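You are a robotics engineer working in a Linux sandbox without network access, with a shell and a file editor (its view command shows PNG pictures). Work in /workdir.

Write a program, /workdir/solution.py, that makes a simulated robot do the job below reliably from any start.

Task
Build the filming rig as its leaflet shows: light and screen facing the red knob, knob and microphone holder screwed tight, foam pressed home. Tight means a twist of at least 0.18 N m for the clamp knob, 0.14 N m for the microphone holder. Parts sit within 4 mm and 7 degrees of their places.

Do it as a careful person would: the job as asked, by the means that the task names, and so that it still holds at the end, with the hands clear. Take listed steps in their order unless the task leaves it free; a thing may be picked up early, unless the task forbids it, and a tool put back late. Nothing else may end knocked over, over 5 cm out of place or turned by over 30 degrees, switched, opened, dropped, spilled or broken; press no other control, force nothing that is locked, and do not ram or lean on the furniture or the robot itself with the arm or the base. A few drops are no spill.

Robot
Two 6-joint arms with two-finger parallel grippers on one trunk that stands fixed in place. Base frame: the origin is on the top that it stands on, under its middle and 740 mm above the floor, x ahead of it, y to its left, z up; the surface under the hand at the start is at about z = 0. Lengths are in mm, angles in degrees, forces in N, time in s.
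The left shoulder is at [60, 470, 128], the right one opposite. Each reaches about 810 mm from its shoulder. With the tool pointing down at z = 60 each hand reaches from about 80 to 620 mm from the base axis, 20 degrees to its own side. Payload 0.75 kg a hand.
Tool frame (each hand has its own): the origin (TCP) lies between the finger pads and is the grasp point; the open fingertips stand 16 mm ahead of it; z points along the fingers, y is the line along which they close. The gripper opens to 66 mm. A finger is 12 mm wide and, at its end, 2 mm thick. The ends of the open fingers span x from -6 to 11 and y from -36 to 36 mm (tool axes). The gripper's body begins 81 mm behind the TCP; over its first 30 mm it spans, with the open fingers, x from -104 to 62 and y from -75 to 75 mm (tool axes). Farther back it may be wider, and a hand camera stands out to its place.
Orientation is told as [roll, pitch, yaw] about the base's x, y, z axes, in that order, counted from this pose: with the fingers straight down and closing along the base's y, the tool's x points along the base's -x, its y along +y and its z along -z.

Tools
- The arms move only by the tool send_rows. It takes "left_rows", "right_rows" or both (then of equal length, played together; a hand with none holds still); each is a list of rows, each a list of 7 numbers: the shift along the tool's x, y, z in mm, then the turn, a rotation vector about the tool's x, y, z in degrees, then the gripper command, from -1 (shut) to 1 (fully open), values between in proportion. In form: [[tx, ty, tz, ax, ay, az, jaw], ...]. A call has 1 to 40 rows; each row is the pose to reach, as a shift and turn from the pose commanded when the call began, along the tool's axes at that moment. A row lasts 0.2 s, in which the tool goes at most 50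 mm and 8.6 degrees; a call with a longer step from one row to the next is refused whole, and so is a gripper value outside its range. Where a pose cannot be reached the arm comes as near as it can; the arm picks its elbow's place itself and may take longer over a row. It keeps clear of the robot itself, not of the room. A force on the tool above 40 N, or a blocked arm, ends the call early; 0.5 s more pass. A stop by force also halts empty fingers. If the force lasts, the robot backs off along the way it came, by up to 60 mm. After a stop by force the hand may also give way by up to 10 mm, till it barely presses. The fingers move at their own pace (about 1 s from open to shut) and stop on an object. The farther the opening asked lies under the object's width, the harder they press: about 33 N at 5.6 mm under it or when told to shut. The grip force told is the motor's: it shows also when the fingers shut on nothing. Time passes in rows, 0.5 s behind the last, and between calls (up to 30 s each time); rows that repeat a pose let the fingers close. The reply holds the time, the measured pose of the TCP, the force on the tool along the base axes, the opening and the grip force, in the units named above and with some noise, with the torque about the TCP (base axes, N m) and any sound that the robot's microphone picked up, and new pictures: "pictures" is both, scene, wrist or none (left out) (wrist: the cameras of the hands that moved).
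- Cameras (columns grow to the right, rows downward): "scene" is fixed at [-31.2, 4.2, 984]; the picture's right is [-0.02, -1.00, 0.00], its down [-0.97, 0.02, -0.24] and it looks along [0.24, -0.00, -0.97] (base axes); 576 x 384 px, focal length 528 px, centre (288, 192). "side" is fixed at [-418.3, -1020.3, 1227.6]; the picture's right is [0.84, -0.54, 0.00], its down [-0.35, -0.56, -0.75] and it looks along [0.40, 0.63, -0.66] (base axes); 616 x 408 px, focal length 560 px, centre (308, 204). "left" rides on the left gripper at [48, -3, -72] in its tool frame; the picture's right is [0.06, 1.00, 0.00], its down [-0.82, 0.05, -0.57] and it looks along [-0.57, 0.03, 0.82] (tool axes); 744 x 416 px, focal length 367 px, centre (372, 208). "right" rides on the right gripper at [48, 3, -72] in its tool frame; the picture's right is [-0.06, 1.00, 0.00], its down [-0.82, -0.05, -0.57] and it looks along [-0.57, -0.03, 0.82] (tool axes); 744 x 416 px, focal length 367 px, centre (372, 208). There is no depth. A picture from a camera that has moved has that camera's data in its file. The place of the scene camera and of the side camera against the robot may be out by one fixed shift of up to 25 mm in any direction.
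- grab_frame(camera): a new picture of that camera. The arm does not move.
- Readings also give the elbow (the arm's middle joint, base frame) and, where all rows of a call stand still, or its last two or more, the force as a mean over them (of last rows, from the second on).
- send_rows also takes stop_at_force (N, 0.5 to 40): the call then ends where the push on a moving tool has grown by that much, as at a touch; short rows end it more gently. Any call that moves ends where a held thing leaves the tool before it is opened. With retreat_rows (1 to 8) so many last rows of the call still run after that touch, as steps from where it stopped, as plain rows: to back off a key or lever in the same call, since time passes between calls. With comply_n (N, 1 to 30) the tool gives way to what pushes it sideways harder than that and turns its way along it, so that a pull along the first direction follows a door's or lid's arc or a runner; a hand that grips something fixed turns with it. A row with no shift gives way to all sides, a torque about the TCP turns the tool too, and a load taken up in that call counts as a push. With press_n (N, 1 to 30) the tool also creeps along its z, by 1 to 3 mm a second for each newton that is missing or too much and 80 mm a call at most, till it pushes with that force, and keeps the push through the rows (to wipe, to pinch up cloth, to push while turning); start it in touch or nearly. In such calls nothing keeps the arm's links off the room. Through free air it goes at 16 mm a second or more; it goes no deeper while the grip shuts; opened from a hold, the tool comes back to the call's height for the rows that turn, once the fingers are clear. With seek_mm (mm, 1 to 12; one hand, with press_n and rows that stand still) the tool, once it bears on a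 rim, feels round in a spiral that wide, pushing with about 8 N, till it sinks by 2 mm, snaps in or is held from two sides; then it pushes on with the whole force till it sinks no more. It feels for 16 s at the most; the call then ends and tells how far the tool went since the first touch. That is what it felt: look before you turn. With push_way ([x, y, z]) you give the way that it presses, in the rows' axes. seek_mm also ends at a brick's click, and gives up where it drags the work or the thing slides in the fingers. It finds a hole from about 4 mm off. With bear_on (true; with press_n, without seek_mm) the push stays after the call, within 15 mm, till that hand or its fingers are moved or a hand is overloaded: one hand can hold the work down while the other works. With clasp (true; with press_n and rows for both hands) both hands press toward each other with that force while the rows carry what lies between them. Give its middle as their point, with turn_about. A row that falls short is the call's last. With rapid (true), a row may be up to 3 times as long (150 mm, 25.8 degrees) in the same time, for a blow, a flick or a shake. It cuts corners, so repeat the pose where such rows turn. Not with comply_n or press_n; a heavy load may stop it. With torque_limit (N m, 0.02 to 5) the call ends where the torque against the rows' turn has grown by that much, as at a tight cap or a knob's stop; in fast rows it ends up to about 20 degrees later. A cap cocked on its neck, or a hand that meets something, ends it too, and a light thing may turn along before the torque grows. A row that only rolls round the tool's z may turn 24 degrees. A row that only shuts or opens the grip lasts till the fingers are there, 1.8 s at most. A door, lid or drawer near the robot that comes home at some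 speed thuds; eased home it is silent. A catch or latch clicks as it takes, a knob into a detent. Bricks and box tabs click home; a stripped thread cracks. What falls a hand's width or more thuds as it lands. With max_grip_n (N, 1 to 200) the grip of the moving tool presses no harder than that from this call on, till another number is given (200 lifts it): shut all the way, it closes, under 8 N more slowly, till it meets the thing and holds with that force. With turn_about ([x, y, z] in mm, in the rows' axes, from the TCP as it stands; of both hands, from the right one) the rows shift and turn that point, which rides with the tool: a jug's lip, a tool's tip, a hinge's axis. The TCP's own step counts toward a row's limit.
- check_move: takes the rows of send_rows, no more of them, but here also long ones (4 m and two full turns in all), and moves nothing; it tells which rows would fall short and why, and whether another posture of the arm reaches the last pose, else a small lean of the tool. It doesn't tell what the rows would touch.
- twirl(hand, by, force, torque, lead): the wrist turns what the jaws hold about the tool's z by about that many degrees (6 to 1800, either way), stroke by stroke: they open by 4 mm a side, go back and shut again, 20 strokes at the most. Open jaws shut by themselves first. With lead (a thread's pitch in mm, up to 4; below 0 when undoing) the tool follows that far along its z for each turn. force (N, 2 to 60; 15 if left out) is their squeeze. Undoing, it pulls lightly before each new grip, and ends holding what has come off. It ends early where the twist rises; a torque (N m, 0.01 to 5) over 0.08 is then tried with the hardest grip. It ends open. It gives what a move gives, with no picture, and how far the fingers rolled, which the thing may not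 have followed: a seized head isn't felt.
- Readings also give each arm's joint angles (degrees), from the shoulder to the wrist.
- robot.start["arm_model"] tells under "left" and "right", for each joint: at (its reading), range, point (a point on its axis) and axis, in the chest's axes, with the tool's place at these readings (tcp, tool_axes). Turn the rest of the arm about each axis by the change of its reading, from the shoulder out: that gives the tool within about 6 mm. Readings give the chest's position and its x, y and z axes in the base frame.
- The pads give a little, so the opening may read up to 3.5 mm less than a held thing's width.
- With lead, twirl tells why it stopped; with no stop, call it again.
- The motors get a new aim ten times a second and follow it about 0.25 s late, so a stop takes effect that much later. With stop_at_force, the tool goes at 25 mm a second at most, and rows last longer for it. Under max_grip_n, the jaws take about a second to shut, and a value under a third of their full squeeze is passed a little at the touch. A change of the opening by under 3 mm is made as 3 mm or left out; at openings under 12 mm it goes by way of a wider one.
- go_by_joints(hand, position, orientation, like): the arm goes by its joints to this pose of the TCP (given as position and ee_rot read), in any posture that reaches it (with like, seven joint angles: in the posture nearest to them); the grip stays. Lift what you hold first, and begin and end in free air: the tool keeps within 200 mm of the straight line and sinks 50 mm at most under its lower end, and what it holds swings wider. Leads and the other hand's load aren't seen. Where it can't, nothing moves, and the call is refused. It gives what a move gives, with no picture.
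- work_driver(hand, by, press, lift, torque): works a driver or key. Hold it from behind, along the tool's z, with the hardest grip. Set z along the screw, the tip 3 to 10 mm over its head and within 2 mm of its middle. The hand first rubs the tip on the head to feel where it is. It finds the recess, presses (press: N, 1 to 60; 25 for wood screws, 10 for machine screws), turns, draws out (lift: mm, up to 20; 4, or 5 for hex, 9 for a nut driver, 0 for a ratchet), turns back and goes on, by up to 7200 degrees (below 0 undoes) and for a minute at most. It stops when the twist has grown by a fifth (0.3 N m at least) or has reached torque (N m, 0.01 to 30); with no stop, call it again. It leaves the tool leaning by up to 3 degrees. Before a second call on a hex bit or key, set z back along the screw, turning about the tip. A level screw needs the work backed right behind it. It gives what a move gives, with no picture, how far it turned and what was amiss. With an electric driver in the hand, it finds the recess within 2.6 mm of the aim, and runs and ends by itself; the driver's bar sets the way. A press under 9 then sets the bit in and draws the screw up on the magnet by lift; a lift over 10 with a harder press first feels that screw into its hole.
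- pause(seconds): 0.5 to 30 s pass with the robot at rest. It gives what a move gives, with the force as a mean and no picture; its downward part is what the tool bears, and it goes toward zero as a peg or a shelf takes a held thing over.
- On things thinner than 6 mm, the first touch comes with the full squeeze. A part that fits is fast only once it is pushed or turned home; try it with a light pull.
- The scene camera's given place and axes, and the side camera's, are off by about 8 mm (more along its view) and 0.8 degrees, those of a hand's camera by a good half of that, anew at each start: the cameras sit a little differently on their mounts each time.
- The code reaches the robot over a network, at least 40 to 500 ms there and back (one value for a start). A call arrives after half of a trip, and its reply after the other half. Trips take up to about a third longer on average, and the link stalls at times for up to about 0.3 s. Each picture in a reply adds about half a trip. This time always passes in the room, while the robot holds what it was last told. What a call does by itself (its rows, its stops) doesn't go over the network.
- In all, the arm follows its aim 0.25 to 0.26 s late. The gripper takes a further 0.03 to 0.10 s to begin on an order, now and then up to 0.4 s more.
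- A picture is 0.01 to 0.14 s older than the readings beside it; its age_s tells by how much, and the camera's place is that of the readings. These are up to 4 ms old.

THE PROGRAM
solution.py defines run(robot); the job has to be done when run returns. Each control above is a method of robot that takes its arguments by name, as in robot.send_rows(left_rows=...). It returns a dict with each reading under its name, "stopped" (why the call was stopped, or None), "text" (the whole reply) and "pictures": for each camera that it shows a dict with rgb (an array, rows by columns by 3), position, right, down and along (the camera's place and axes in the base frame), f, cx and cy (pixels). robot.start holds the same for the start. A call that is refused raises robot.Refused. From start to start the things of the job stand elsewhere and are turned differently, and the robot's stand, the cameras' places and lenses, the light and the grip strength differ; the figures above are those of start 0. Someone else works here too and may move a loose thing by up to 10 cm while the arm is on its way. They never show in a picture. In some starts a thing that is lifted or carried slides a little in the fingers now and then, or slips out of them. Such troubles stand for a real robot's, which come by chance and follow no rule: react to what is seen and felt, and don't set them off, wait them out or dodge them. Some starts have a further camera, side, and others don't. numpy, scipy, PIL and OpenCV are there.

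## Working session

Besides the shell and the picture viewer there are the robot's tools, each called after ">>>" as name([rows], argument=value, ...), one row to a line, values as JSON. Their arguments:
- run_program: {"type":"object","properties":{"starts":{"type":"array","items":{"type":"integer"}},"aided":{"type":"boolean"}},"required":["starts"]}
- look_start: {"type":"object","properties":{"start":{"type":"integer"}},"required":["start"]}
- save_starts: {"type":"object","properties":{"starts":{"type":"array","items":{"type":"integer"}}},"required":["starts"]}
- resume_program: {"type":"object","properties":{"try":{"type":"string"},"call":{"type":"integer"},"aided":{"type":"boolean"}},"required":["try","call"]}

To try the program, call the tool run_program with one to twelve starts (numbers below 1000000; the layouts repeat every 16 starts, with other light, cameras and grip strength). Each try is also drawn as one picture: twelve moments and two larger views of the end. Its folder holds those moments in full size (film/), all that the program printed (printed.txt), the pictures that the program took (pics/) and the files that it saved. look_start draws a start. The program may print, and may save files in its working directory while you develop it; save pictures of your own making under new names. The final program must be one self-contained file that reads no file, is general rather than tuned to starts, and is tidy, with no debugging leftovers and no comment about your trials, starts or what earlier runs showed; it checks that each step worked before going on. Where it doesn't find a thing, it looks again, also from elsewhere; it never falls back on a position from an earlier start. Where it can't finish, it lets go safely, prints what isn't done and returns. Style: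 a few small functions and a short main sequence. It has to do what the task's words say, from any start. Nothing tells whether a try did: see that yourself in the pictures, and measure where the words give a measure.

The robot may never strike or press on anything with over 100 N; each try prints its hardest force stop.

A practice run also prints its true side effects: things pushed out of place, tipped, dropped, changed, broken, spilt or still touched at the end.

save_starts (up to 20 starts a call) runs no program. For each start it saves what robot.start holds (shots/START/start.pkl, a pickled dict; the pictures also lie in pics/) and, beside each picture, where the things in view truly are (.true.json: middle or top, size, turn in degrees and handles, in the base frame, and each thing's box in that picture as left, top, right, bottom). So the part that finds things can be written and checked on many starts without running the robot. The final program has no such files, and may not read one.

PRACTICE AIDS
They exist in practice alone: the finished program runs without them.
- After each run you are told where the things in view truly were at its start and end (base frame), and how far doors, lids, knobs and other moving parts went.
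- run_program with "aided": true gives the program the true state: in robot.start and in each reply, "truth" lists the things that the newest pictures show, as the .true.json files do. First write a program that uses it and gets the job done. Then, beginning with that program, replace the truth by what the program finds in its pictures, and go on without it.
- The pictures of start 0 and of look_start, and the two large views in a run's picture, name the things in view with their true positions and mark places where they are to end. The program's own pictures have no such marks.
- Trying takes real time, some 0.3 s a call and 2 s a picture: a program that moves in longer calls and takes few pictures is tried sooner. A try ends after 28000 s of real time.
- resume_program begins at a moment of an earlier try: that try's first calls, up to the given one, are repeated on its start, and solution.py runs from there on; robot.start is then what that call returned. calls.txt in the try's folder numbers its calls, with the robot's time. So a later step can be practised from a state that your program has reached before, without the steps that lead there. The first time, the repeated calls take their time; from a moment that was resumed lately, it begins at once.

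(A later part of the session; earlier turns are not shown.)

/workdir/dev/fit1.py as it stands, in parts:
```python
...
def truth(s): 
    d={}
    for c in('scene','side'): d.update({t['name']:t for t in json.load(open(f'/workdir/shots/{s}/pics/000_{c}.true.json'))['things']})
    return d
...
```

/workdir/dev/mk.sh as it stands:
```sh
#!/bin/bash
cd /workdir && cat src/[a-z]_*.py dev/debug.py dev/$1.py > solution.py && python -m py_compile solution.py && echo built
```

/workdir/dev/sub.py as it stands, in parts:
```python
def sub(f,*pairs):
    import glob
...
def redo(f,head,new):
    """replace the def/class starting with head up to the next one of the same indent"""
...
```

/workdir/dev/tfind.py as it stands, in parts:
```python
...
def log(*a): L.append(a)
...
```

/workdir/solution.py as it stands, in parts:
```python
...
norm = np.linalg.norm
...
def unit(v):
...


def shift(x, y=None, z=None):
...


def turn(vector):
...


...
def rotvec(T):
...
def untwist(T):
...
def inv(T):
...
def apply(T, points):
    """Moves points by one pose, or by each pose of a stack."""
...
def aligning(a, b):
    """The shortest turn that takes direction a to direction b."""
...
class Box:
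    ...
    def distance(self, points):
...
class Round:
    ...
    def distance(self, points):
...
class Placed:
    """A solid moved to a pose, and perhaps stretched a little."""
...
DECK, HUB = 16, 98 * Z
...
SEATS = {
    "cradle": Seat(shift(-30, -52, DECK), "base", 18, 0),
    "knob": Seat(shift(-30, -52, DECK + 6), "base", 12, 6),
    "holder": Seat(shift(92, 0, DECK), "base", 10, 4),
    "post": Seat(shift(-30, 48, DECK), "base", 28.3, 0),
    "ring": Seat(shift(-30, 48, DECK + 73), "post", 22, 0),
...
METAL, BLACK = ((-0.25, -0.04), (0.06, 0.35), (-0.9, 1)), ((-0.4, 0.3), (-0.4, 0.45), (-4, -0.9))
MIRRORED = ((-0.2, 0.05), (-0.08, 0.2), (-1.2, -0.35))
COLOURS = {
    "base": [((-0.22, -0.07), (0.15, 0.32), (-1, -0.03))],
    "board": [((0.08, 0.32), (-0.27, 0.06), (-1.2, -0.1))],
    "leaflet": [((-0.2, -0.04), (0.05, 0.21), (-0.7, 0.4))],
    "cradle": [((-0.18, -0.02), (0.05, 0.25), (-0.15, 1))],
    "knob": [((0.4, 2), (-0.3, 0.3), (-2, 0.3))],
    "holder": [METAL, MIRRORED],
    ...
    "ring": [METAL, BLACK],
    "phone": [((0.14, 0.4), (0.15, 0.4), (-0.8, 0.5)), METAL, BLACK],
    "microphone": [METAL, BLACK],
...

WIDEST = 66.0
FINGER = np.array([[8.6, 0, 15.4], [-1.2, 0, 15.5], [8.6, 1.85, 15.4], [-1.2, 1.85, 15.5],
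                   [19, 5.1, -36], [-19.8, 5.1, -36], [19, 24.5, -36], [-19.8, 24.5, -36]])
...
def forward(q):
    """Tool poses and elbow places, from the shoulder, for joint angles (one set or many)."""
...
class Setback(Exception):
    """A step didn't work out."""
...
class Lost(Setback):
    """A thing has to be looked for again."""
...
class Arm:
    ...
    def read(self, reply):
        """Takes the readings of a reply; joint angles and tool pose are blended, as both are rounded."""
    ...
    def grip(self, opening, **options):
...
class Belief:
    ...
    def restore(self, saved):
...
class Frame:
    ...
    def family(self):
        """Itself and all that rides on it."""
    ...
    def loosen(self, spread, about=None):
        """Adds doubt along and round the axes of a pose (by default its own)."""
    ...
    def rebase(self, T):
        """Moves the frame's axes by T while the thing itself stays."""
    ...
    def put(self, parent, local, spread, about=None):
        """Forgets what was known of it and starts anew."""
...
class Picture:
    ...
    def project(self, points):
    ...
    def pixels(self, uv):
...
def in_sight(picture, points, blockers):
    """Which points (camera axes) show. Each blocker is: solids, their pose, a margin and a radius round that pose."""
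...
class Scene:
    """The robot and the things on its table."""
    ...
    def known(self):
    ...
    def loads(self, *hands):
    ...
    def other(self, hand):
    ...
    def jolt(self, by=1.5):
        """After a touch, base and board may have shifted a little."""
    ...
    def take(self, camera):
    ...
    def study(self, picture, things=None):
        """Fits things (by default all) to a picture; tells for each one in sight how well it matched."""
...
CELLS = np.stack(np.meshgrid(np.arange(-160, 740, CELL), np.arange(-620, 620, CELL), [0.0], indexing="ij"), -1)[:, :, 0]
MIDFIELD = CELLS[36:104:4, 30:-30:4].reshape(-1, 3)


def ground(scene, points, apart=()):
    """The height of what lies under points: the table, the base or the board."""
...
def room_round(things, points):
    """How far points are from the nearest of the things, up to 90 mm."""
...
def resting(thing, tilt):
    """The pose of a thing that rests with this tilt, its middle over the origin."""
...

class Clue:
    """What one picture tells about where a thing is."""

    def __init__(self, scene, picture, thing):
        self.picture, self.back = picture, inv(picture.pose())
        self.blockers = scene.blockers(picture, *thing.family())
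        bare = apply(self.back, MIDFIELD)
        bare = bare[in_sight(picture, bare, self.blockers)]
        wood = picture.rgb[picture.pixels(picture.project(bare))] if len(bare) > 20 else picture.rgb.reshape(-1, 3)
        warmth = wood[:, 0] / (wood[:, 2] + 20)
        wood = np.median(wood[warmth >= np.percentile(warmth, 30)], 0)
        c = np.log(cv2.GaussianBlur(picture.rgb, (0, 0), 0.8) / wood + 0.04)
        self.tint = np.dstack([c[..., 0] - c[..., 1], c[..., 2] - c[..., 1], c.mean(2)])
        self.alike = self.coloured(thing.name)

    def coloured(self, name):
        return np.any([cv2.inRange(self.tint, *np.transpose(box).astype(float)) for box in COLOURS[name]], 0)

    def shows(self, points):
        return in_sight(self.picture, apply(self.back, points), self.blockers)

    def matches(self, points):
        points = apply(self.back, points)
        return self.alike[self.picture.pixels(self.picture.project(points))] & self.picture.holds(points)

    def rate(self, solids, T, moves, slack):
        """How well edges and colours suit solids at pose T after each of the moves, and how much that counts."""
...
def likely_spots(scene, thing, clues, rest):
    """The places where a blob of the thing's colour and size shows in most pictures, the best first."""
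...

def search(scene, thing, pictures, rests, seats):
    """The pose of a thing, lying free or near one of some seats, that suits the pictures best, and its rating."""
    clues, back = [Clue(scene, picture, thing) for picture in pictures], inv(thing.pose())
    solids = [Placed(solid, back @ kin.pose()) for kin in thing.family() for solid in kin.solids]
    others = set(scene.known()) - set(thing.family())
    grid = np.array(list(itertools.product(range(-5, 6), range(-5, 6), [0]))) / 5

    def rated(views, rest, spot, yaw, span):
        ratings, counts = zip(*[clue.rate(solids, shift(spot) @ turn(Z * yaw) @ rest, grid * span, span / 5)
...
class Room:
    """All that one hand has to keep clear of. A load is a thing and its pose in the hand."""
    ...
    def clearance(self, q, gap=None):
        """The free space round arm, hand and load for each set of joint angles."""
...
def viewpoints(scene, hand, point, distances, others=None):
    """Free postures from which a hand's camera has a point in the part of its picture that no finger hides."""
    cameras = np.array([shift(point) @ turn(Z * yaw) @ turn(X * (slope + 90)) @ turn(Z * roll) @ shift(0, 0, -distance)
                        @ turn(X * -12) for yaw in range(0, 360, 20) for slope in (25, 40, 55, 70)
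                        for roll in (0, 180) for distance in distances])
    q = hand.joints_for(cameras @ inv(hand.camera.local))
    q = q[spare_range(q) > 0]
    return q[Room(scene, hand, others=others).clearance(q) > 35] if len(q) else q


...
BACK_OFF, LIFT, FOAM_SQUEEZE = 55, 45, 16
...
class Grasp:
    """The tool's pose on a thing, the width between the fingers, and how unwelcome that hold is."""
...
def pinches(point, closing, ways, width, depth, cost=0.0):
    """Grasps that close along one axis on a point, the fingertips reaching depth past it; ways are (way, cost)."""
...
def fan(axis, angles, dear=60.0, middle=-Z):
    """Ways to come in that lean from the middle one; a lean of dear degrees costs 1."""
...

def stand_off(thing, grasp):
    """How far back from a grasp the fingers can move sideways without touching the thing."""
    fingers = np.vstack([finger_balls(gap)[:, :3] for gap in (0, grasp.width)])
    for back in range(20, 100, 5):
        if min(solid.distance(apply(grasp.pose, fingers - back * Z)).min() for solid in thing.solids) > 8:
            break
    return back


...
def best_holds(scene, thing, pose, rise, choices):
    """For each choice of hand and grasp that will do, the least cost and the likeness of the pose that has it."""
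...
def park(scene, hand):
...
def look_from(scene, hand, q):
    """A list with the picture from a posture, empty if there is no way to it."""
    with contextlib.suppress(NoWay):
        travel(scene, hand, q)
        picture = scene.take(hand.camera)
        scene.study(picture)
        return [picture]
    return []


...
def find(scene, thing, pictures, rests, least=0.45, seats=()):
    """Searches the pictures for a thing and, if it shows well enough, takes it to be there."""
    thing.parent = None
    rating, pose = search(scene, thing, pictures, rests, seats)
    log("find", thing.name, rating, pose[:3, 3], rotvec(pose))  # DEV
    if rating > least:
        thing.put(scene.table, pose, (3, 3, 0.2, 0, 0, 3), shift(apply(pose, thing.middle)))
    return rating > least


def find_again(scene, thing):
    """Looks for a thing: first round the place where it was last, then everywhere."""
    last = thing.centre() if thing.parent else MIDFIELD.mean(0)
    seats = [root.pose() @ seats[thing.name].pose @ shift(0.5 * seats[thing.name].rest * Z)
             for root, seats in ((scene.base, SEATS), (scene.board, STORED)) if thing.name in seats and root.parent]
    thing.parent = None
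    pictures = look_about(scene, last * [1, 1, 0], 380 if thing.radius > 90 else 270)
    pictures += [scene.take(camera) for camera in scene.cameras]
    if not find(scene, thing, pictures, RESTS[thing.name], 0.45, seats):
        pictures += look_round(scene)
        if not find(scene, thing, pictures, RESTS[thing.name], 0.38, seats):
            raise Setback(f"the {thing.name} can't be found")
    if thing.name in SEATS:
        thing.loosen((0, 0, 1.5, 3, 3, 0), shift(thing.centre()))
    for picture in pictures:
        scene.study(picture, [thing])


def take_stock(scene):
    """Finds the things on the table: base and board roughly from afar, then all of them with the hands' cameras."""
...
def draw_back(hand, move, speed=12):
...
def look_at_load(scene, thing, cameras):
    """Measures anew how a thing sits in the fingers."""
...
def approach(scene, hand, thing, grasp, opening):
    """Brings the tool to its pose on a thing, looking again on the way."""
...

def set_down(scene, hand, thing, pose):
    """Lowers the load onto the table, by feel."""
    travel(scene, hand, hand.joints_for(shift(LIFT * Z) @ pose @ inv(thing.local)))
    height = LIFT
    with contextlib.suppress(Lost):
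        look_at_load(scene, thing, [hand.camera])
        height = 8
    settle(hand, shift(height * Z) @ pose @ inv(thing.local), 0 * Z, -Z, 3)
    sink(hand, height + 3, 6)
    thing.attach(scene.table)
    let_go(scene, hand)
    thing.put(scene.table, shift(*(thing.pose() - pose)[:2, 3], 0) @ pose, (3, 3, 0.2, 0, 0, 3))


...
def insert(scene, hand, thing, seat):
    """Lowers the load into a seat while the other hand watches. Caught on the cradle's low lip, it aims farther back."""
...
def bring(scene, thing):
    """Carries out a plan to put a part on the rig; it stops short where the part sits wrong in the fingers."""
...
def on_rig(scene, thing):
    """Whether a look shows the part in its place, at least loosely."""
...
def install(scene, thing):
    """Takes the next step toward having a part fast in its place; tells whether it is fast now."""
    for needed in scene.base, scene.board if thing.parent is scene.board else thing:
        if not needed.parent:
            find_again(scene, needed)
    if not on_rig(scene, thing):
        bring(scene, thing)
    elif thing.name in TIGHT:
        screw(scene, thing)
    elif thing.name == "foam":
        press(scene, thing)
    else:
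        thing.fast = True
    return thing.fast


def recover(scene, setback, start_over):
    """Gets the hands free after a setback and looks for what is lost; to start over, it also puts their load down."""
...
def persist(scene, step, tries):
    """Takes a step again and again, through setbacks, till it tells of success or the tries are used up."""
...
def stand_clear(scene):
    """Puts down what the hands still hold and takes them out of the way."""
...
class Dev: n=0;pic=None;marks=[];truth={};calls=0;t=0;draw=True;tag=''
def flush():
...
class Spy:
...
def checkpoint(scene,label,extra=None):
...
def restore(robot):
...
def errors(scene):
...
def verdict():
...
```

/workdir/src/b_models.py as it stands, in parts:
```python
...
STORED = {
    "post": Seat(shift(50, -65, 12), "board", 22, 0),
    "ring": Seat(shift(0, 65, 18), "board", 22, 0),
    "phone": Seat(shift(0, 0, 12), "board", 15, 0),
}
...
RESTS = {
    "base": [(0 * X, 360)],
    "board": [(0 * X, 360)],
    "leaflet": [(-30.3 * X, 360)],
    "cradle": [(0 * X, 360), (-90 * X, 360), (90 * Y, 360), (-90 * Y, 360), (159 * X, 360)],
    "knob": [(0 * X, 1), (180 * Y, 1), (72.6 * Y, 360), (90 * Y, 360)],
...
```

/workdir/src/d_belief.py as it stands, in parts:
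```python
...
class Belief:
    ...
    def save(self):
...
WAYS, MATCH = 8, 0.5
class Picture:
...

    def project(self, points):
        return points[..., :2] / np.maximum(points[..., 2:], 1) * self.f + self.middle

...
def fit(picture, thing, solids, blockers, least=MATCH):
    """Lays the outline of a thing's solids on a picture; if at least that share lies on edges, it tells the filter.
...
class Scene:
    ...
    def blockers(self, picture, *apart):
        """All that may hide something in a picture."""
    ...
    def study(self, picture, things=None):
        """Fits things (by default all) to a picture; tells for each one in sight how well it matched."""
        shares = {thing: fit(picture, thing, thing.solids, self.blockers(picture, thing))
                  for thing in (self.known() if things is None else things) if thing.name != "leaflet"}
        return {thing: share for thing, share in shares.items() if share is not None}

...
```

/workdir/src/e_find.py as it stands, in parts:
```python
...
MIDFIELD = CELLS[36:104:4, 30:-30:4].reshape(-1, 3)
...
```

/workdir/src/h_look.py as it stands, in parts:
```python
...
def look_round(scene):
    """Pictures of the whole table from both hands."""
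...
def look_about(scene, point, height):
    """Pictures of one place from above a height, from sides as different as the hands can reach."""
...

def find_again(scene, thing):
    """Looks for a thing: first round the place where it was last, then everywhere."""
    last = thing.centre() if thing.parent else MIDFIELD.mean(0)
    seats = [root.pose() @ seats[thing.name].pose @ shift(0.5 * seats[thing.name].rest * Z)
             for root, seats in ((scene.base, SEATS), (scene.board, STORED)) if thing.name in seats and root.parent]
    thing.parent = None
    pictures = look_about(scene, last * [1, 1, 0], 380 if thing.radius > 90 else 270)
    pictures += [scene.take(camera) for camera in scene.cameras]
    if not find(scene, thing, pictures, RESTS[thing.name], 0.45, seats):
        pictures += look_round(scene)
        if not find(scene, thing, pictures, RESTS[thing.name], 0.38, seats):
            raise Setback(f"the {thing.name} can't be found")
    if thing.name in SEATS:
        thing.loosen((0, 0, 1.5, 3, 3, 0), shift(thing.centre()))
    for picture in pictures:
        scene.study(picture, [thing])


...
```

```bash
cd /workdir; grep -n "aligning\|coloured(" src/*.py; python - <<'E'
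import sys;sys.path.insert(0,'dev')
from sub import *
sub('b','''MIRRORED = ((-0.2, 0.05), (-0.08, 0.2), (-1.2, -0.35))
''','''MIRRORED = ((-0.2, 0.05), (-0.08, 0.2), (-1.2, -0.35))
RED, PINK = ((0.4, 2), (-0.3, 0.3), (-2, 0.3)), ((0.14, 0.4), (0.15, 0.4), (-0.8, 0.5))
''','''    "knob": [((0.4, 2), (-0.3, 0.3), (-2, 0.3))],''','''    "knob": [RED],''',
'''    "phone": [((0.14, 0.4), (0.15, 0.4), (-0.8, 0.5)), METAL, BLACK],''','''    "phone": [PINK, METAL, BLACK],''',
'''
WIDEST = 66.0''','''
# For things whose outline is the same after a half turn: the axes of those turns, and coloured spots that tell them apart.
MARKS = {
    "ring": ([Z], [(HUB + 61 * spoke + y * Y, [colour]) for spoke in (X, Z, -X) for y, colour in ((-10, METAL), (10, BLACK))]),
    "phone": ([Z, X, Y], [((0, 4.5, 50), [PINK]), ((58, 4.5, 14), [PINK]), ((-58, 4.5, 56), [METAL, BLACK]),
                          ((0, -4.5, 50), [METAL, BLACK]), ((62.5, -4.5, 35), [RED]), ((-66, -4.5, 35), [BLACK])]),
}

WIDEST = 66.0''')
sub('e','''        self.alike = self.coloured(thing.name)

    def coloured(self, name):
        return np.any([cv2.inRange(self.tint, *np.transpose(box).astype(float)) for box in COLOURS[name]], 0)

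    def shows(self, points):
        return in_sight(self.picture, apply(self.back, points), self.blockers)

    def matches(self, points):
        points = apply(self.back, points)
        return self.alike[self.picture.pixels(self.picture.project(points))] & self.picture.holds(points)
''','''        self.alike = self.coloured(COLOURS[thing.name])

    def coloured(self, colours):
        return np.any([cv2.inRange(self.tint, *np.transpose(box).astype(float)) for box in colours], 0)

    def shows(self, points):
        return in_sight(self.picture, apply(self.back, points), self.blockers)

    def matches(self, points, colours=None):
        points, alike = apply(self.back, points), self.coloured(colours) if colours else self.alike
        return alike[self.picture.pixels(self.picture.project(points))] & self.picture.holds(points)

    def confirms(self, marks, T):
        """How many more of the marks on the near face of a flat thing at pose T have their colour than not."""
        near = [(apply(T, [point]), colours) for point, colours in marks if point[1] * unit(inv(self.back @ T)[:3, 3])[1] > 1]
        return sum(2 * int(self.matches(at, colours)[0]) - 1 for at, colours in near if self.shows(at)[0])
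''','''class Clue:''','''def propped(scene, thing, T):
    """The pose in which a thing comes to rest if it is let down, from pose T, on whatever lies under it."""
    own, centre = apply(T, thing.skin), apply(T, thing.middle)
    foot = np.r_[centre[:2], own[:, 2].min()]
    props = np.vstack([apply(other.pose(), other.skin) for other in scene.known()] + [foot - 500 * Z])
    level = apply(inv(T), props * [1, 1, 0] + centre * Z)
    under = np.min([solid.distance(level) for solid in thing.solids], 0) < 0
    own[:, 2] = foot[2] + ground(scene, own) - own[:, 2]
    planes = ConvexHull(np.vstack([own, props[under], props[-1]]) - foot).equations
    height, normal = min(((-plane[3] / plane[2], plane[:3]) for plane in planes if plane[2] > 0), key=first)
    return shift(foot + height * Z) @ aligning(Z, normal) @ shift(-foot) @ T


class Clue:''')
redo('e','def search(','''
def scan(clues, solids, T, span):
    """Shifts solids over the table by up to a span from pose T; tells the best rating and the shift that has it."""
    ratings, counts = zip(*[clue.rate(solids, T, GRID * span, span / 5) for clue in clues])
    rating = np.array(counts) @ ratings / (sum(counts) + 2)
    return rating.max(), GRID[rating.argmax()] * span


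def search_seat(thing, clues, seat):
    """The best rating and pose for a thing that is in a seat or stands beside it."""
    at = 0 * X
    for span in 0.4 * thing.radius, 0.13 * thing.radius, 3:
        rating, move = scan(clues, thing.solids, shift(at) @ seat, span)
        at = at + move
    log("    seat", thing.name, seat[:3, 3], at, rating)  # DEV
    return rating * (1 if abs(at @ seat[:3, 1]) < 5 else 0.85), shift(at) @ seat


def search_spot(scene, thing, clues, spot, rest, period, leaning):
    """The best rating and pose for a thing that rests near a spot, level or leaning on other things."""
    solids = [Placed(solid, inv(thing.pose()) @ kin.pose()) for kin in thing.family() for solid in kin.solids]
    probes, span, step = apply(shift(spot) @ rest, thing.skin[::4]), 0.4 * thing.radius + 8, 15
    clues = sorted(clues, key=lambda c: -c.shows(probes).mean() * c.picture.f / norm(apply(c.back, spot)))

    def rated(at, yaw, views):
        T = shift(at) @ turn(Z * yaw) @ rest
        T = propped(scene, thing, T) if leaning else T
        rating, move = scan(clues[:views], solids, T, span)
        return rating, shift(move) @ T, at + move, yaw

    tries = [rated(spot, yaw, 3) for yaw in range(0, period, step)]
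    for keep in (3, 2, 2):
        span, step = max(span / 3, 3), step / 2.5
        tries = [max((rated(at, yaw + k * step, 5) for k in ((-1, 0, 1) if period > 1 else [0])), key=first)
                 for _, _, at, yaw in sorted(tries, key=first)[-keep:]]
    rating, pose = max(tries, key=first)[:2]
    log("    spot", thing.name, leaning, apply(pose, thing.middle), rotvec(pose), rating)  # DEV
    return rating * (room_round(set(scene.known()) - set(thing.family()), apply(pose, thing.skin)).min() > -4), pose


def search(scene, thing, clues, rests, seats):
    """The pose of a thing, lying free or near one of some seats, that suits the pictures best, and its rating."""
    found = [(0.0, np.eye(4))] + [search_seat(thing, clues, seat) for seat in seats]
    for leaning, (tilt, period) in itertools.product((False, True) if seats else [False], rests):
        if leaning and max(found, key=first)[0] > 0.65:
            break
        rest = resting(thing, tilt)
        for spot in likely_spots(scene, thing, clues, rest):
            found.append(search_spot(scene, thing, clues, spot, rest, period, leaning))
            if found[-1][0] > 0.55:
                break
    return max(found, key=first)


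def right_way_round(thing, clues):
    """Turns the frame of the ring or the phone the way that the marks on it show."""
    axes, marks = MARKS[thing.name]
    flips = [shift(thing.middle) @ turn(180 * axis) @ shift(-thing.middle) for axis in (0 * X, *axes)]
    log("  marks", [sum(clue.confirms(marks, thing.pose() @ flip) for clue in clues) for flip in flips])  # DEV
    thing.rebase(max(flips, key=lambda flip: sum(clue.confirms(marks, thing.pose() @ flip) for clue in clues)))
''')
sub('e','''MIDFIELD = CELLS[36:104:4, 30:-30:4].reshape(-1, 3)
''','''MIDFIELD = CELLS[36:104:4, 30:-30:4].reshape(-1, 3)
GRID = np.array(list(itertools.product(range(-5, 6), range(-5, 6), [0]))) / 5
''')
sub('h','''    rating, pose = search(scene, thing, pictures, rests, seats)''','''    rating, pose = search(scene, thing, [Clue(scene, picture, thing) for picture in pictures], rests, seats)''',
'''        thing.loosen((0, 0, 1.5, 3, 3, 0), shift(thing.centre()))
    for picture in pictures:
        scene.study(picture, [thing])
''','''        thing.loosen((0, 0, 2, 4, 4, 0), shift(thing.centre()))
    for picture in pictures:
        scene.study(picture, [thing])
    if thing.name in MARKS:
        right_way_round(thing, [Clue(scene, picture, thing) for picture in pictures])
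    log("refound", thing.centre(), thing.pose()[2, :3], Dev.truth.get(thing.name, {}).get("centre"))  # DEV
''','''        travel(scene, hand, q)
        picture = scene.take''','''        travel(scene, hand, q, None if scene.loads(hand) else WIDEST)
        picture = scene.take''')
sub('f','return q[Room(scene, hand, others=others).clearance(q) > 35] if len(q) else q','return q[Room(scene, hand, others=others).clearance(q, WIDEST) > 30] if len(q) else q')
sub('g','''def stand_off(''','''def scoops():
    """Slanting grasps on all edges of a lying phone, each with the grasp that it turns into when lifted."""
    edges = [((x, 0, 35 + 25 * side), -side * Z) for x in (-56, -28, 0, 28, 56) for side in (1, -1)]
    edges += [((62 * side, 0, z), -side * X) for z in (14, 35, 56) for side in (1, -1)]
    flat = [grasp for point, way in edges for grasp in pinches(point, Y, fan(Y, (0, 30, -30), 60, way), 9, 9)]
    return {Grasp(grasp.pose @ shift(6 * Z) @ turn(X * slant) @ shift(-6 * Z), 7 + abs(slant) / 3, grasp.cost + abs(slant) / 3):
            grasp for grasp in flat for slant in range(-30, 31, 10)}


def stand_off(''')
sub('i','''def set_down(''','''def scoop_up(scene, phone):
    """Takes a phone that has fallen over by an edge that stands free."""
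    grasps = scoops()
    holds = best_holds(scene, phone, phone.pose(), 2 * LIFT, itertools.product(scene.hands, grasps))
    if not holds:
        raise Lost(phone, "seems to lie too flat to be taken")
    hand, grasp = min(holds, key=lambda hold: holds[hold][0])
    log("scoop", hand.name, len(holds), holds[hand, grasp][0], untwist(grasp.pose), grasp.width)  # DEV
    park(scene, scene.other(hand))
    approach(scene, hand, phone, grasp, grasp.width + 12)
    hand.arm.grip(0)
    log("scooped", hand.arm.gap, hand.arm.force)  # DEV
    phone.put(hand, inv(grasps[grasp].pose), (3, 0.4, 3, 0.5, 5, 0.5), hand.pose())
    draw_back(hand, 2 * LIFT * Z)
    scene.jolt(4)
    look_at_load(scene, phone, [hand.camera])
    log("lifted", untwist(phone.local @ grasps[grasp].pose), hand.arm.gap)  # DEV


def set_down(''')
sub('k','''    if not on_rig(scene, thing):
        bring(scene, thing)
''','''    if thing.name == "phone" and thing.parent is scene.table and abs(thing.pose()[2, 1]) > 0.7:
        scoop_up(scene, thing)
    elif not on_rig(scene, thing):
        bring(scene, thing)
''')
E
cat > dev/r3.py <<'E'
def run(robot):
    robot=Spy(robot)
    try:
        scene,D=restore(robot)
        if not D:
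            persist(scene,lambda:take_stock(scene),3);errors(scene)
        else: DROP.clear()
        for name in SEATS:
            thing=scene.things[name]
            if thing.fast or name in SKIP: continue
            if D and D['extra'] and D['label']==name: recover(scene,Setback('x'),False)
            else: checkpoint(scene,name)
            ok=persist(scene, lambda: install(scene, thing), 8)
            errors(scene);log('RESULT',name,ok)
            if name==LAST: break
        persist(scene,lambda:stand_clear(scene),3)
        for c in scene.cameras: scene.study(scene.take(c))
        verdict()
    except Exception: flush();traceback.print_exc(file=__import__('sys').stdout)
    flush();print(time.process_time());print(' '*3000)

_travel=travel
def travel(scene,hand,q,opening=None):
    L=[t for t in scene.loads(hand) if t.name in DROP]
    if not L: return _travel(scene,hand,q,opening)
    thing=L[0];DROP.discard(thing.name);arm=hand.arm;send=arm.send
    def cut(aims,**o):
        arm.send=send;n=1+int(abs(arm.q[0]*1000))%3
        steps=untwist(inv(forward(arm.aim)[0])@forward(aims[:n+1])[0])
        jaw=[-1]*n+[2*(arm.gap+5)/WIDEST-1]
        rows=np.c_[steps,jaw[:len(steps)]];arm.read(arm.robot.send_rows(**{arm.name+'_rows':np.vstack([rows,rows[-1]]).tolist()}));arm.aim=arm.q if arm.reply['stopped'] else aims[n]
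    arm.send=cut;_travel(scene,hand,q,opening)
    arm.opening=arm.gap;draw_back(hand,45*Z);arm.grip(0)
    for c in scene.cameras[:1]: scene.take(c)
    log('DROPPED',Dev.truth.get(thing.name));checkpoint(scene,thing.name,'dropped')
    raise Setback('INJECTED %s gap %.1f'%(thing.name,hand.arm.gap))
_find=find
def find(scene,thing,pictures,rests,least=0.45,seats=()):
    if seats:
        import copy
        r=scene.robot;scene.robot=None
        for h in scene.hands: h.arm.robot=None;h.arm.__dict__.pop('send',None)
        P=[copy.copy(p) for p in pictures]
        for p in P: p.rgb=p.rgb.astype(np.uint8);p.__dict__.pop('edge_distances',None)
        import io
        class Pk(pickle.Pickler):
            def persistent_id(s,o): return o.__name__ if isinstance(o,type) and globals().get(o.__name__) is o and o.__module__==Scene.__module__ else None
        try:
            with open('find_%s_%d.pkl'%(thing.name,Dev.calls),'wb') as f: Pk(f).dump((scene,thing,P,seats,dict(Dev.truth)))
        except Exception as e: print('nodump',e)
        scene.robot=r
        for h in scene.hands: h.arm.robot=r
    return _find(scene,thing,pictures,rests,least,seats)
LAST='phone';SKIP=('holder',);DROP={'phone'}
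E
dev/mk.sh r3; python -m pyflakes solution.py | grep -v redefinition | head; cat dev/tfind.py | head -30
```

```text
src/a_geometry.py:93:def aligning(a, b):
src/e_find.py:48:        self.alike = self.coloured(thing.name)
src/e_find.py:50:    def coloured(self, name):
built
import sys
exec(open('/workdir/dev/off.py').read())
Dev.draw=False
L=[]
def log(*a): L.append(a)
def report(sc,D,n,pics,rests):
    th=sc.things[n];L.clear();t=time.process_time();r,T=search(sc,th,pics,rests);G=D['poses'][n]
    e=norm(apply(T,th.middle)-apply(G,th.middle));a=angle_between(T[:3,2],G[:3,2]) if n in('knob','foam','holder','microphone') else norm(rotvec(inv(T)@G))
    other=max([l[-1] for l in L if norm(l[3][:2]-apply(G,th.middle)[:2])>15]+[0])
    print('%s %.2f/%.2f e%.0f,%.0f%s (%.0fs)'%(n[:4],r,other,e,a,' BAD' if a>12 or e>(8 if len(pics)>1 else 45) else '',time.process_time()-t),end=' | ',flush=True)
    return T
for f in SURVEYS[int(sys.argv[1])::2]:
    sc,D,V=survey(f);P=list(V);print(f[-7:],end=' ')
    for n,T in STORED.items(): sc.things[n].put(sc.things['board'],T,np.zeros(6))
    sc.things['board'].local=shift(0,0,-3000)
    for p in P[:1]:
        for n in('base','board'): report(sc,D,n,[p],RESTS[n])
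    for n in('base','board','leaflet','foam','knob','cradle','microphone','holder'):
        sc.things[n].put(sc.table,report(sc,D,n,P,RESTS[n][:2 if n in('microphone','holder') else 1]),np.zeros(6))
    print()
python3.13: No module named pyflakes
```

>>> resume_program(try="040_start101", call=403, aided=true)

```text
start 101: the program ran to its end; ended at 1316 s after 98 calls; force stops 0; side effects: none; picture: runs/041_start101/film.png
truly, at the start (base frame, mm): filming rig base middle [244.0, -46.0, 22.0], turned -17.0 degrees; square post middle [395.0, 157.0, 60.0], turned -76.0 degrees; ring light middle [510.0, 236.0, 104.0], turned -76.0 degrees; phone cradle middle [335.0, -429.0, 17.0], turned 73.0 degrees; phone middle [446.0, 220.0, 47.0], turned -76.0 degrees; microphone middle [209.0, 176.0, 45.0], turned -174.0 degrees; clamp knob middle [199.0, -340.0, 13.0], turned -170.0 degrees; microphone holder middle [445.0, -130.0, 14.0], turned 45.0 degrees; foam cover middle [431.0, -383.0, 21.0], turned -78.0 degrees; parts board middle [446.0, 220.0, 20.0], turned -76.0 degrees; leaflet middle [618.0, -175.0, 133.0], turned -90.0 degrees
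truly, at the end (base frame, mm): filming rig base middle [245.0, -46.0, 22.0], turned -16.0 degrees; square post middle [229.0, 8.0, 64.0], turned -106.0 degrees; ring light middle [229.0, 8.0, 175.0], turned -17.0 degrees; phone cradle middle [208.0, -66.0, 33.0], turned -16.0 degrees; phone middle [217.0, -39.0, 57.0], turned -16.0 degrees; microphone middle [209.0, 176.0, 45.0], turned -174.0 degrees; clamp knob middle [201.0, -88.0, 35.0], turned 122.0 degrees; microphone holder middle [333.0, -72.0, 48.0], turned -63.0 degrees; foam cover middle [431.0, -383.0, 21.0], turned -78.0 degrees; label feeder middle [260.0, 808.0, 38.0], turned -90.0 degrees; parts board middle [446.0, 220.0, 20.0], turned -77.0 degrees
```

```bash
cd /workdir; ls -d runs/041*; cat runs/041*/printed.txt | grep -v "trials\|settle" | cut -c1-170 | head -90
```

```text
runs/041_start101
[403 1050s] RESTORED /workdir/runs/040_start101/ck_403.pkl phone
[404 1051s] CHECKPOINT phone
[404 1051s] plan phone 120 11 [14.1 16.3  inf  8.1] 8.08
[404 1051s] leg left [ -0.35   0.    64.6    0.   135.     0.  ] [240.   0. 295.]
  pic 101 left base 0.92/160 crad 0.97/99 knob 0.93/26 hold 0.82/38 post 0.94/41 ring 1.00/16 boar 0.79/335 phon 1.00/98
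  pic 102 left base 0.90/155 crad 0.98/91 knob 0.88/25 hold 0.94/27 post 0.97/40 boar 0.77/351 phon 0.90/107
[412 1078s] at grasp [ 1.67  0.46  0.   -0.05 -0.02  0.07] [-7.4  3.7  2.3]
[413 1079s] gripped phone 8.4 9 33.1
  pic 103 left base 0.92/133 crad 0.94/102 knob 0.96/33 hold 0.90/49 ring 0.86/43 boar 0.91/116 phon 0.98/54
[415 1082s] lifted [-1.56  0.18 -0.73 -0.04 -0.02 -0.21] 8.4
[416 1086s] STOP send_rows stopped in row 6 (left hand): the held thing left the tool; the commanded pose is now the measured one
Setback: the left hand stopped in row 6 (left hand): the held thing left the tool; the commanded pose is now the measured one.
[416 1086s] SETBACK the left hand stopped in row 6 (left hand): the held thing left the tool; the commanded pose is now the measured one
  pic 104 left boar 0.72/542 micr 0.95/39
  pic 105 left base 0.96/140 crad 0.88/80 knob 0.98/32 hold 0.95/63 post 0.93/29 ring 0.93/263 boar 0.52/505 foam 1.00/25
  pic 106 left base 0.96/124 crad 0.61/151 post 0.91/38 ring 0.95/128 boar 0.64/486
  pic 107 right base 1.00/56 hold 0.53/14 boar 0.66/356 micr 0.97/134
  pic 108 right base 0.87/137 crad 0.50/21 post 0.95/27 ring 1.00/86 boar 0.69/452 micr 1.00/56
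  pic 109 right base 0.97/187 hold 0.94/111 ring 0.90/170 boar 0.68/432
[439 1153s]     seat phone [220.04 -35.93  21.3 ] [ 35.93 -21.75   0.  ] 0.2
[439 1153s]     seat phone [451.08 221.75  12.  ] [-6.11 21.11  0.  ] 0.14
[439 1153s]     spot phone False [405.52 187.7   16.5 ] [57.09 85.55 85.55] 0.32
[439 1153s]     spot phone False [311.83 -15.39  20.5 ] [ 18.04 117.91 117.91] 0.44
[439 1153s]     spot phone False [ 557.69 -315.53    4.5 ] [69.28 69.28 69.28] 0.44
[439 1153s]     spot phone False [172.45 -15.38  20.5 ] [77.09 55.39 55.39] 0.43
[439 1153s]     spot phone False [192.3  587.99   4.5 ] [89.95 -3.58 -3.58] 0.27
[439 1153s]     spot phone True [399.71 189.54  38.5 ] [57.46 85.12 85.12] 0.76
[439 1153s] find phone 0.76 [367.25 176.45  38.5 ] [57.46 85.12 85.12]
  pic 104 left phon 0.00/18
  pic 105 left phon 0.05/73
  pic 106 left phon 0.38/28
  pic 107 right phon 0.16/25
  pic 108 right phon 0.00/29
  pic 110 scene phon 0.95/25
  pic 111 side phon 1.00/19
[439 1153s]   marks [-6, -19, -21, 19]
[439 1153s] refound [400.54 190.34  39.52] [-0.02  1.   -0.  ] [397.0, 188.0, 40.0]
[439 1153s] scoop left 14 6.79 [-61.45   3.    63.43 145.55 -10.45  39.  ] 17.0
  pic 112 left boar 0.67/225 phon 1.00/91
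  pic 113 left boar 0.72/222 phon 1.00/99
[446 1185s] at grasp [ 0.07  0.41 -0.07 -0.06 -0.44  0.23] [-4.1  5.6  3.5]
[447 1186s] scooped 15.3 [-1.4  5.1 10.8]
  pic 114 left boar 0.62/440 phon 1.00/88
[449 1190s] lifted [ 0.87  0.18  1.07  0.62  2.92 -0.22] 8.4
[449 1190s] plan phone 1 11 [ inf 15.   inf  7.3] 7.27
[449 1190s] leg left [-63.11   0.2   64.69 174.47  -0.58  42.02] [240.   0. 295.]
  pic 115 left base 0.98/112 crad 1.00/15 knob 0.78/27 hold 0.90/63 ring 0.95/296 micr 0.99/78 phon 1.00/88
[452 1209s] leg right [  64.6     0.     60.35   -0.   -135.     -0.  ] [217.88 -36.86  21.3 ]
  pic 116 right base 0.95/89 crad 1.00/182 knob 1.00/40 ring 0.95/318 boar 0.93/270 micr 0.79/46 phon 1.00/87
  pic 117 right base 1.00/82 crad 0.99/185 knob 0.99/42 ring 0.94/286 boar 0.91/312 micr 0.73/50 phon 1.00/96
[459 1232s] at grasp [ 0.46 -0.17  0.61  0.   -0.59  0.34] [ 1.1 -0.3  5. ]
[460 1233s] gripped phone 8.4 9 33.1
  pic 118 right base 0.94/32 crad 0.87/119 knob 0.85/26 ring 0.83/162!18 boar 0.91/337 micr 0.54/59 phon 1.00/111
[465 1247s] lifted [-1.17 -0.08 -0.83 -0.05  0.89  0.1 ] 8.4
[466 1254s] vantage left 27 0.94 [261.73  66.45 152.64]
  pic 119 left base 0.93/180 crad 0.95/111 hold 0.87/143 post 0.82/71 ring 0.59/456 foam 1.00/27 phon 1.00/100
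  pic 120 left base 0.98/178 crad 0.93/111 hold 0.87/143 post 0.84/70 ring 0.60/456 foam 1.00/27 phon 1.00/100
  pic 121 right base 0.99/201 crad 0.78/176 knob 0.99/102 hold 0.92/162 post 0.91/39 ring 0.97/99 phon 1.00/113
[470 1259s] hover [ 2.75  0.38 45.48  0.19 -1.09 -0.2 ] in hand [  2.88  -0.02  87.97  -0.1  135.36   0.02]
  pic 122 left base 0.94/131 crad 0.99/103 hold 0.87/143 post 0.79/70 ring 0.62/456 foam 1.00/27 phon 1.00/79
  pic 123 right base 0.99/202 crad 0.80/195 knob 0.97/110 hold 0.88/131 post 0.90/48 ring 1.00/76 phon 1.00/112
[475 1270s] hover [ 0.29 -0.03 33.83 -0.11 -0.06  0.06] in hand [  2.74  -0.04  87.94  -0.1  135.24   0.02]
[489 1292s]   sink 32.63 35.0 33.2 [2. 3. 2. 1. 1. 2. 2. 2. 1. 2. 2. 2. 2. 1. 4.] 
  pic 124 left base 0.95/133 crad 0.98/96 hold 0.81/106 post 0.88/70 ring 0.64/456 phon 0.91/124
  pic 125 right base 0.98/237 crad 0.90/300 knob 0.99/138 hold 0.81/110 post 0.89/31 phon 0.99/113
[491 1292s] lowered [ 1.06 -0.39  0.69  0.09 -0.27  0.47] in hand [  2.74  -0.1   87.89   0.01 135.01   0.04]
  pic 126 left base 0.97/130 crad 0.99/94 hold 0.84/145 post 0.84/70 ring 0.65/456 foam 1.00/20 phon 0.93/142
  pic 127 right base 1.00/238 crad 0.90/196 knob 1.00/92 hold 0.98/136 phon 1.00/71
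[495 1299s] inspect phone [ 0.96 -0.62  0.54 -0.03  0.05  0.74] [0.22 0.31 0.29 0.18 0.15 0.18]
[495 1299s] errors base [ 3.  2. -0.] crad [ 3.  2. -1.] knob [ 3.  2. -0.] hold [ 3.  2. -0.] post [ 4.  2. -1.] ring [ 3.  2. -1.] phon [ 3.  1. -0.] boar [2. 3. 0.] mi
[495 1299s] RESULT phone True
  pic 128 scene base 0.94/68 crad 0.97/48 hold 0.99/15 ring 0.98/130 phon 0.94/16 boar 0.89/150 micr 0.59/20
  pic 129 side base 0.93/29 crad 0.90/34 hold 0.77/17 ring 0.98/149 phon 0.91/32 boar 0.95/86 micr 1.00/32 foam 1.00/18
[501 1315s] VERDICT crad [0. 0. 0.] t0 y0 knob [-1. -1.  0.] t0 y0 hold [ 0. -1.  0.] t0 y0 post [ 0. -1.  0.] t0 y0 ring [ 0. -1.  1.] t0 y-1 phon [ 1. -1.  0.] t0 y0 mi
33.666644575
                                                                                                                                                                          
```

```bash
cd /workdir; python - <<'E'
import sys;sys.path.insert(0,'dev')
from sub import *
sub('d','''    def project(self, points):''','''    @contextlib.contextmanager
    def moment(self):
        """For a while, the hand that took it counts as standing where it stood then."""
        postures = {} if self.q is None else {self.camera.parent.arm: self.camera.parent.arm.q}
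        for arm in postures:
            arm.q = self.q
        yield
        for arm, q in postures.items():
            arm.q = q

    def project(self, points):''',
'''        shares = {thing: fit(picture, thing, thing.solids, self.blockers(picture, thing))
                  for thing in (self.known() if things is None else things) if thing.name != "leaflet"}
''','''        with picture.moment():
            shares = {thing: fit(picture, thing, thing.solids, self.blockers(picture, thing))
                      for thing in (self.known() if things is None else things) if thing.name != "leaflet"}
''')
redo('h','def find_again(','''
def confirm(scene, thing, pictures):
    """Fits a thing that was just found to the pictures; tells whether most of them bear it out."""
    if thing.name in SEATS:
        thing.loosen((0, 0, 2, 4, 4, 0), shift(thing.centre()))
    before = thing.belief.save()
    shares = [share for picture in pictures for share in scene.study(picture, [thing]).values()]
    borne_out = np.median(shares or [0]) > MATCH + 0.1
    if not borne_out:
        thing.belief.restore(before)
    if thing.name in MARKS:
        right_way_round(thing, [Clue(scene, picture, thing) for picture in pictures])
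    log("refound", borne_out, thing.centre(), thing.pose()[2, :3], Dev.truth.get(thing.name, {}).get("centre"))  # DEV
    return borne_out


def find_again(scene, thing):
    """Looks for a thing: first round the place where it was last, then everywhere."""
    last = thing.centre() if thing.parent else MIDFIELD.mean(0)
    seats = [root.pose() @ seats[thing.name].pose @ shift(0.5 * seats[thing.name].rest * Z)
             for root, seats in ((scene.base, SEATS), (scene.board, STORED)) if thing.name in seats and root.parent]
    thing.parent = None
    pictures = look_about(scene, last * [1, 1, 0], 380 if thing.radius > 90 else 270)
    pictures += [scene.take(camera) for camera in scene.cameras]
    if find(scene, thing, pictures, RESTS[thing.name], 0.45, seats) and confirm(scene, thing, pictures):
        return
    thing.parent = None
    pictures += look_round(scene)
    if not find(scene, thing, pictures, RESTS[thing.name], 0.38, seats):
        raise Setback(f"the {thing.name} can't be found")
    confirm(scene, thing, pictures)
''')
E
dev/mk.sh r3
```

```text
built
```

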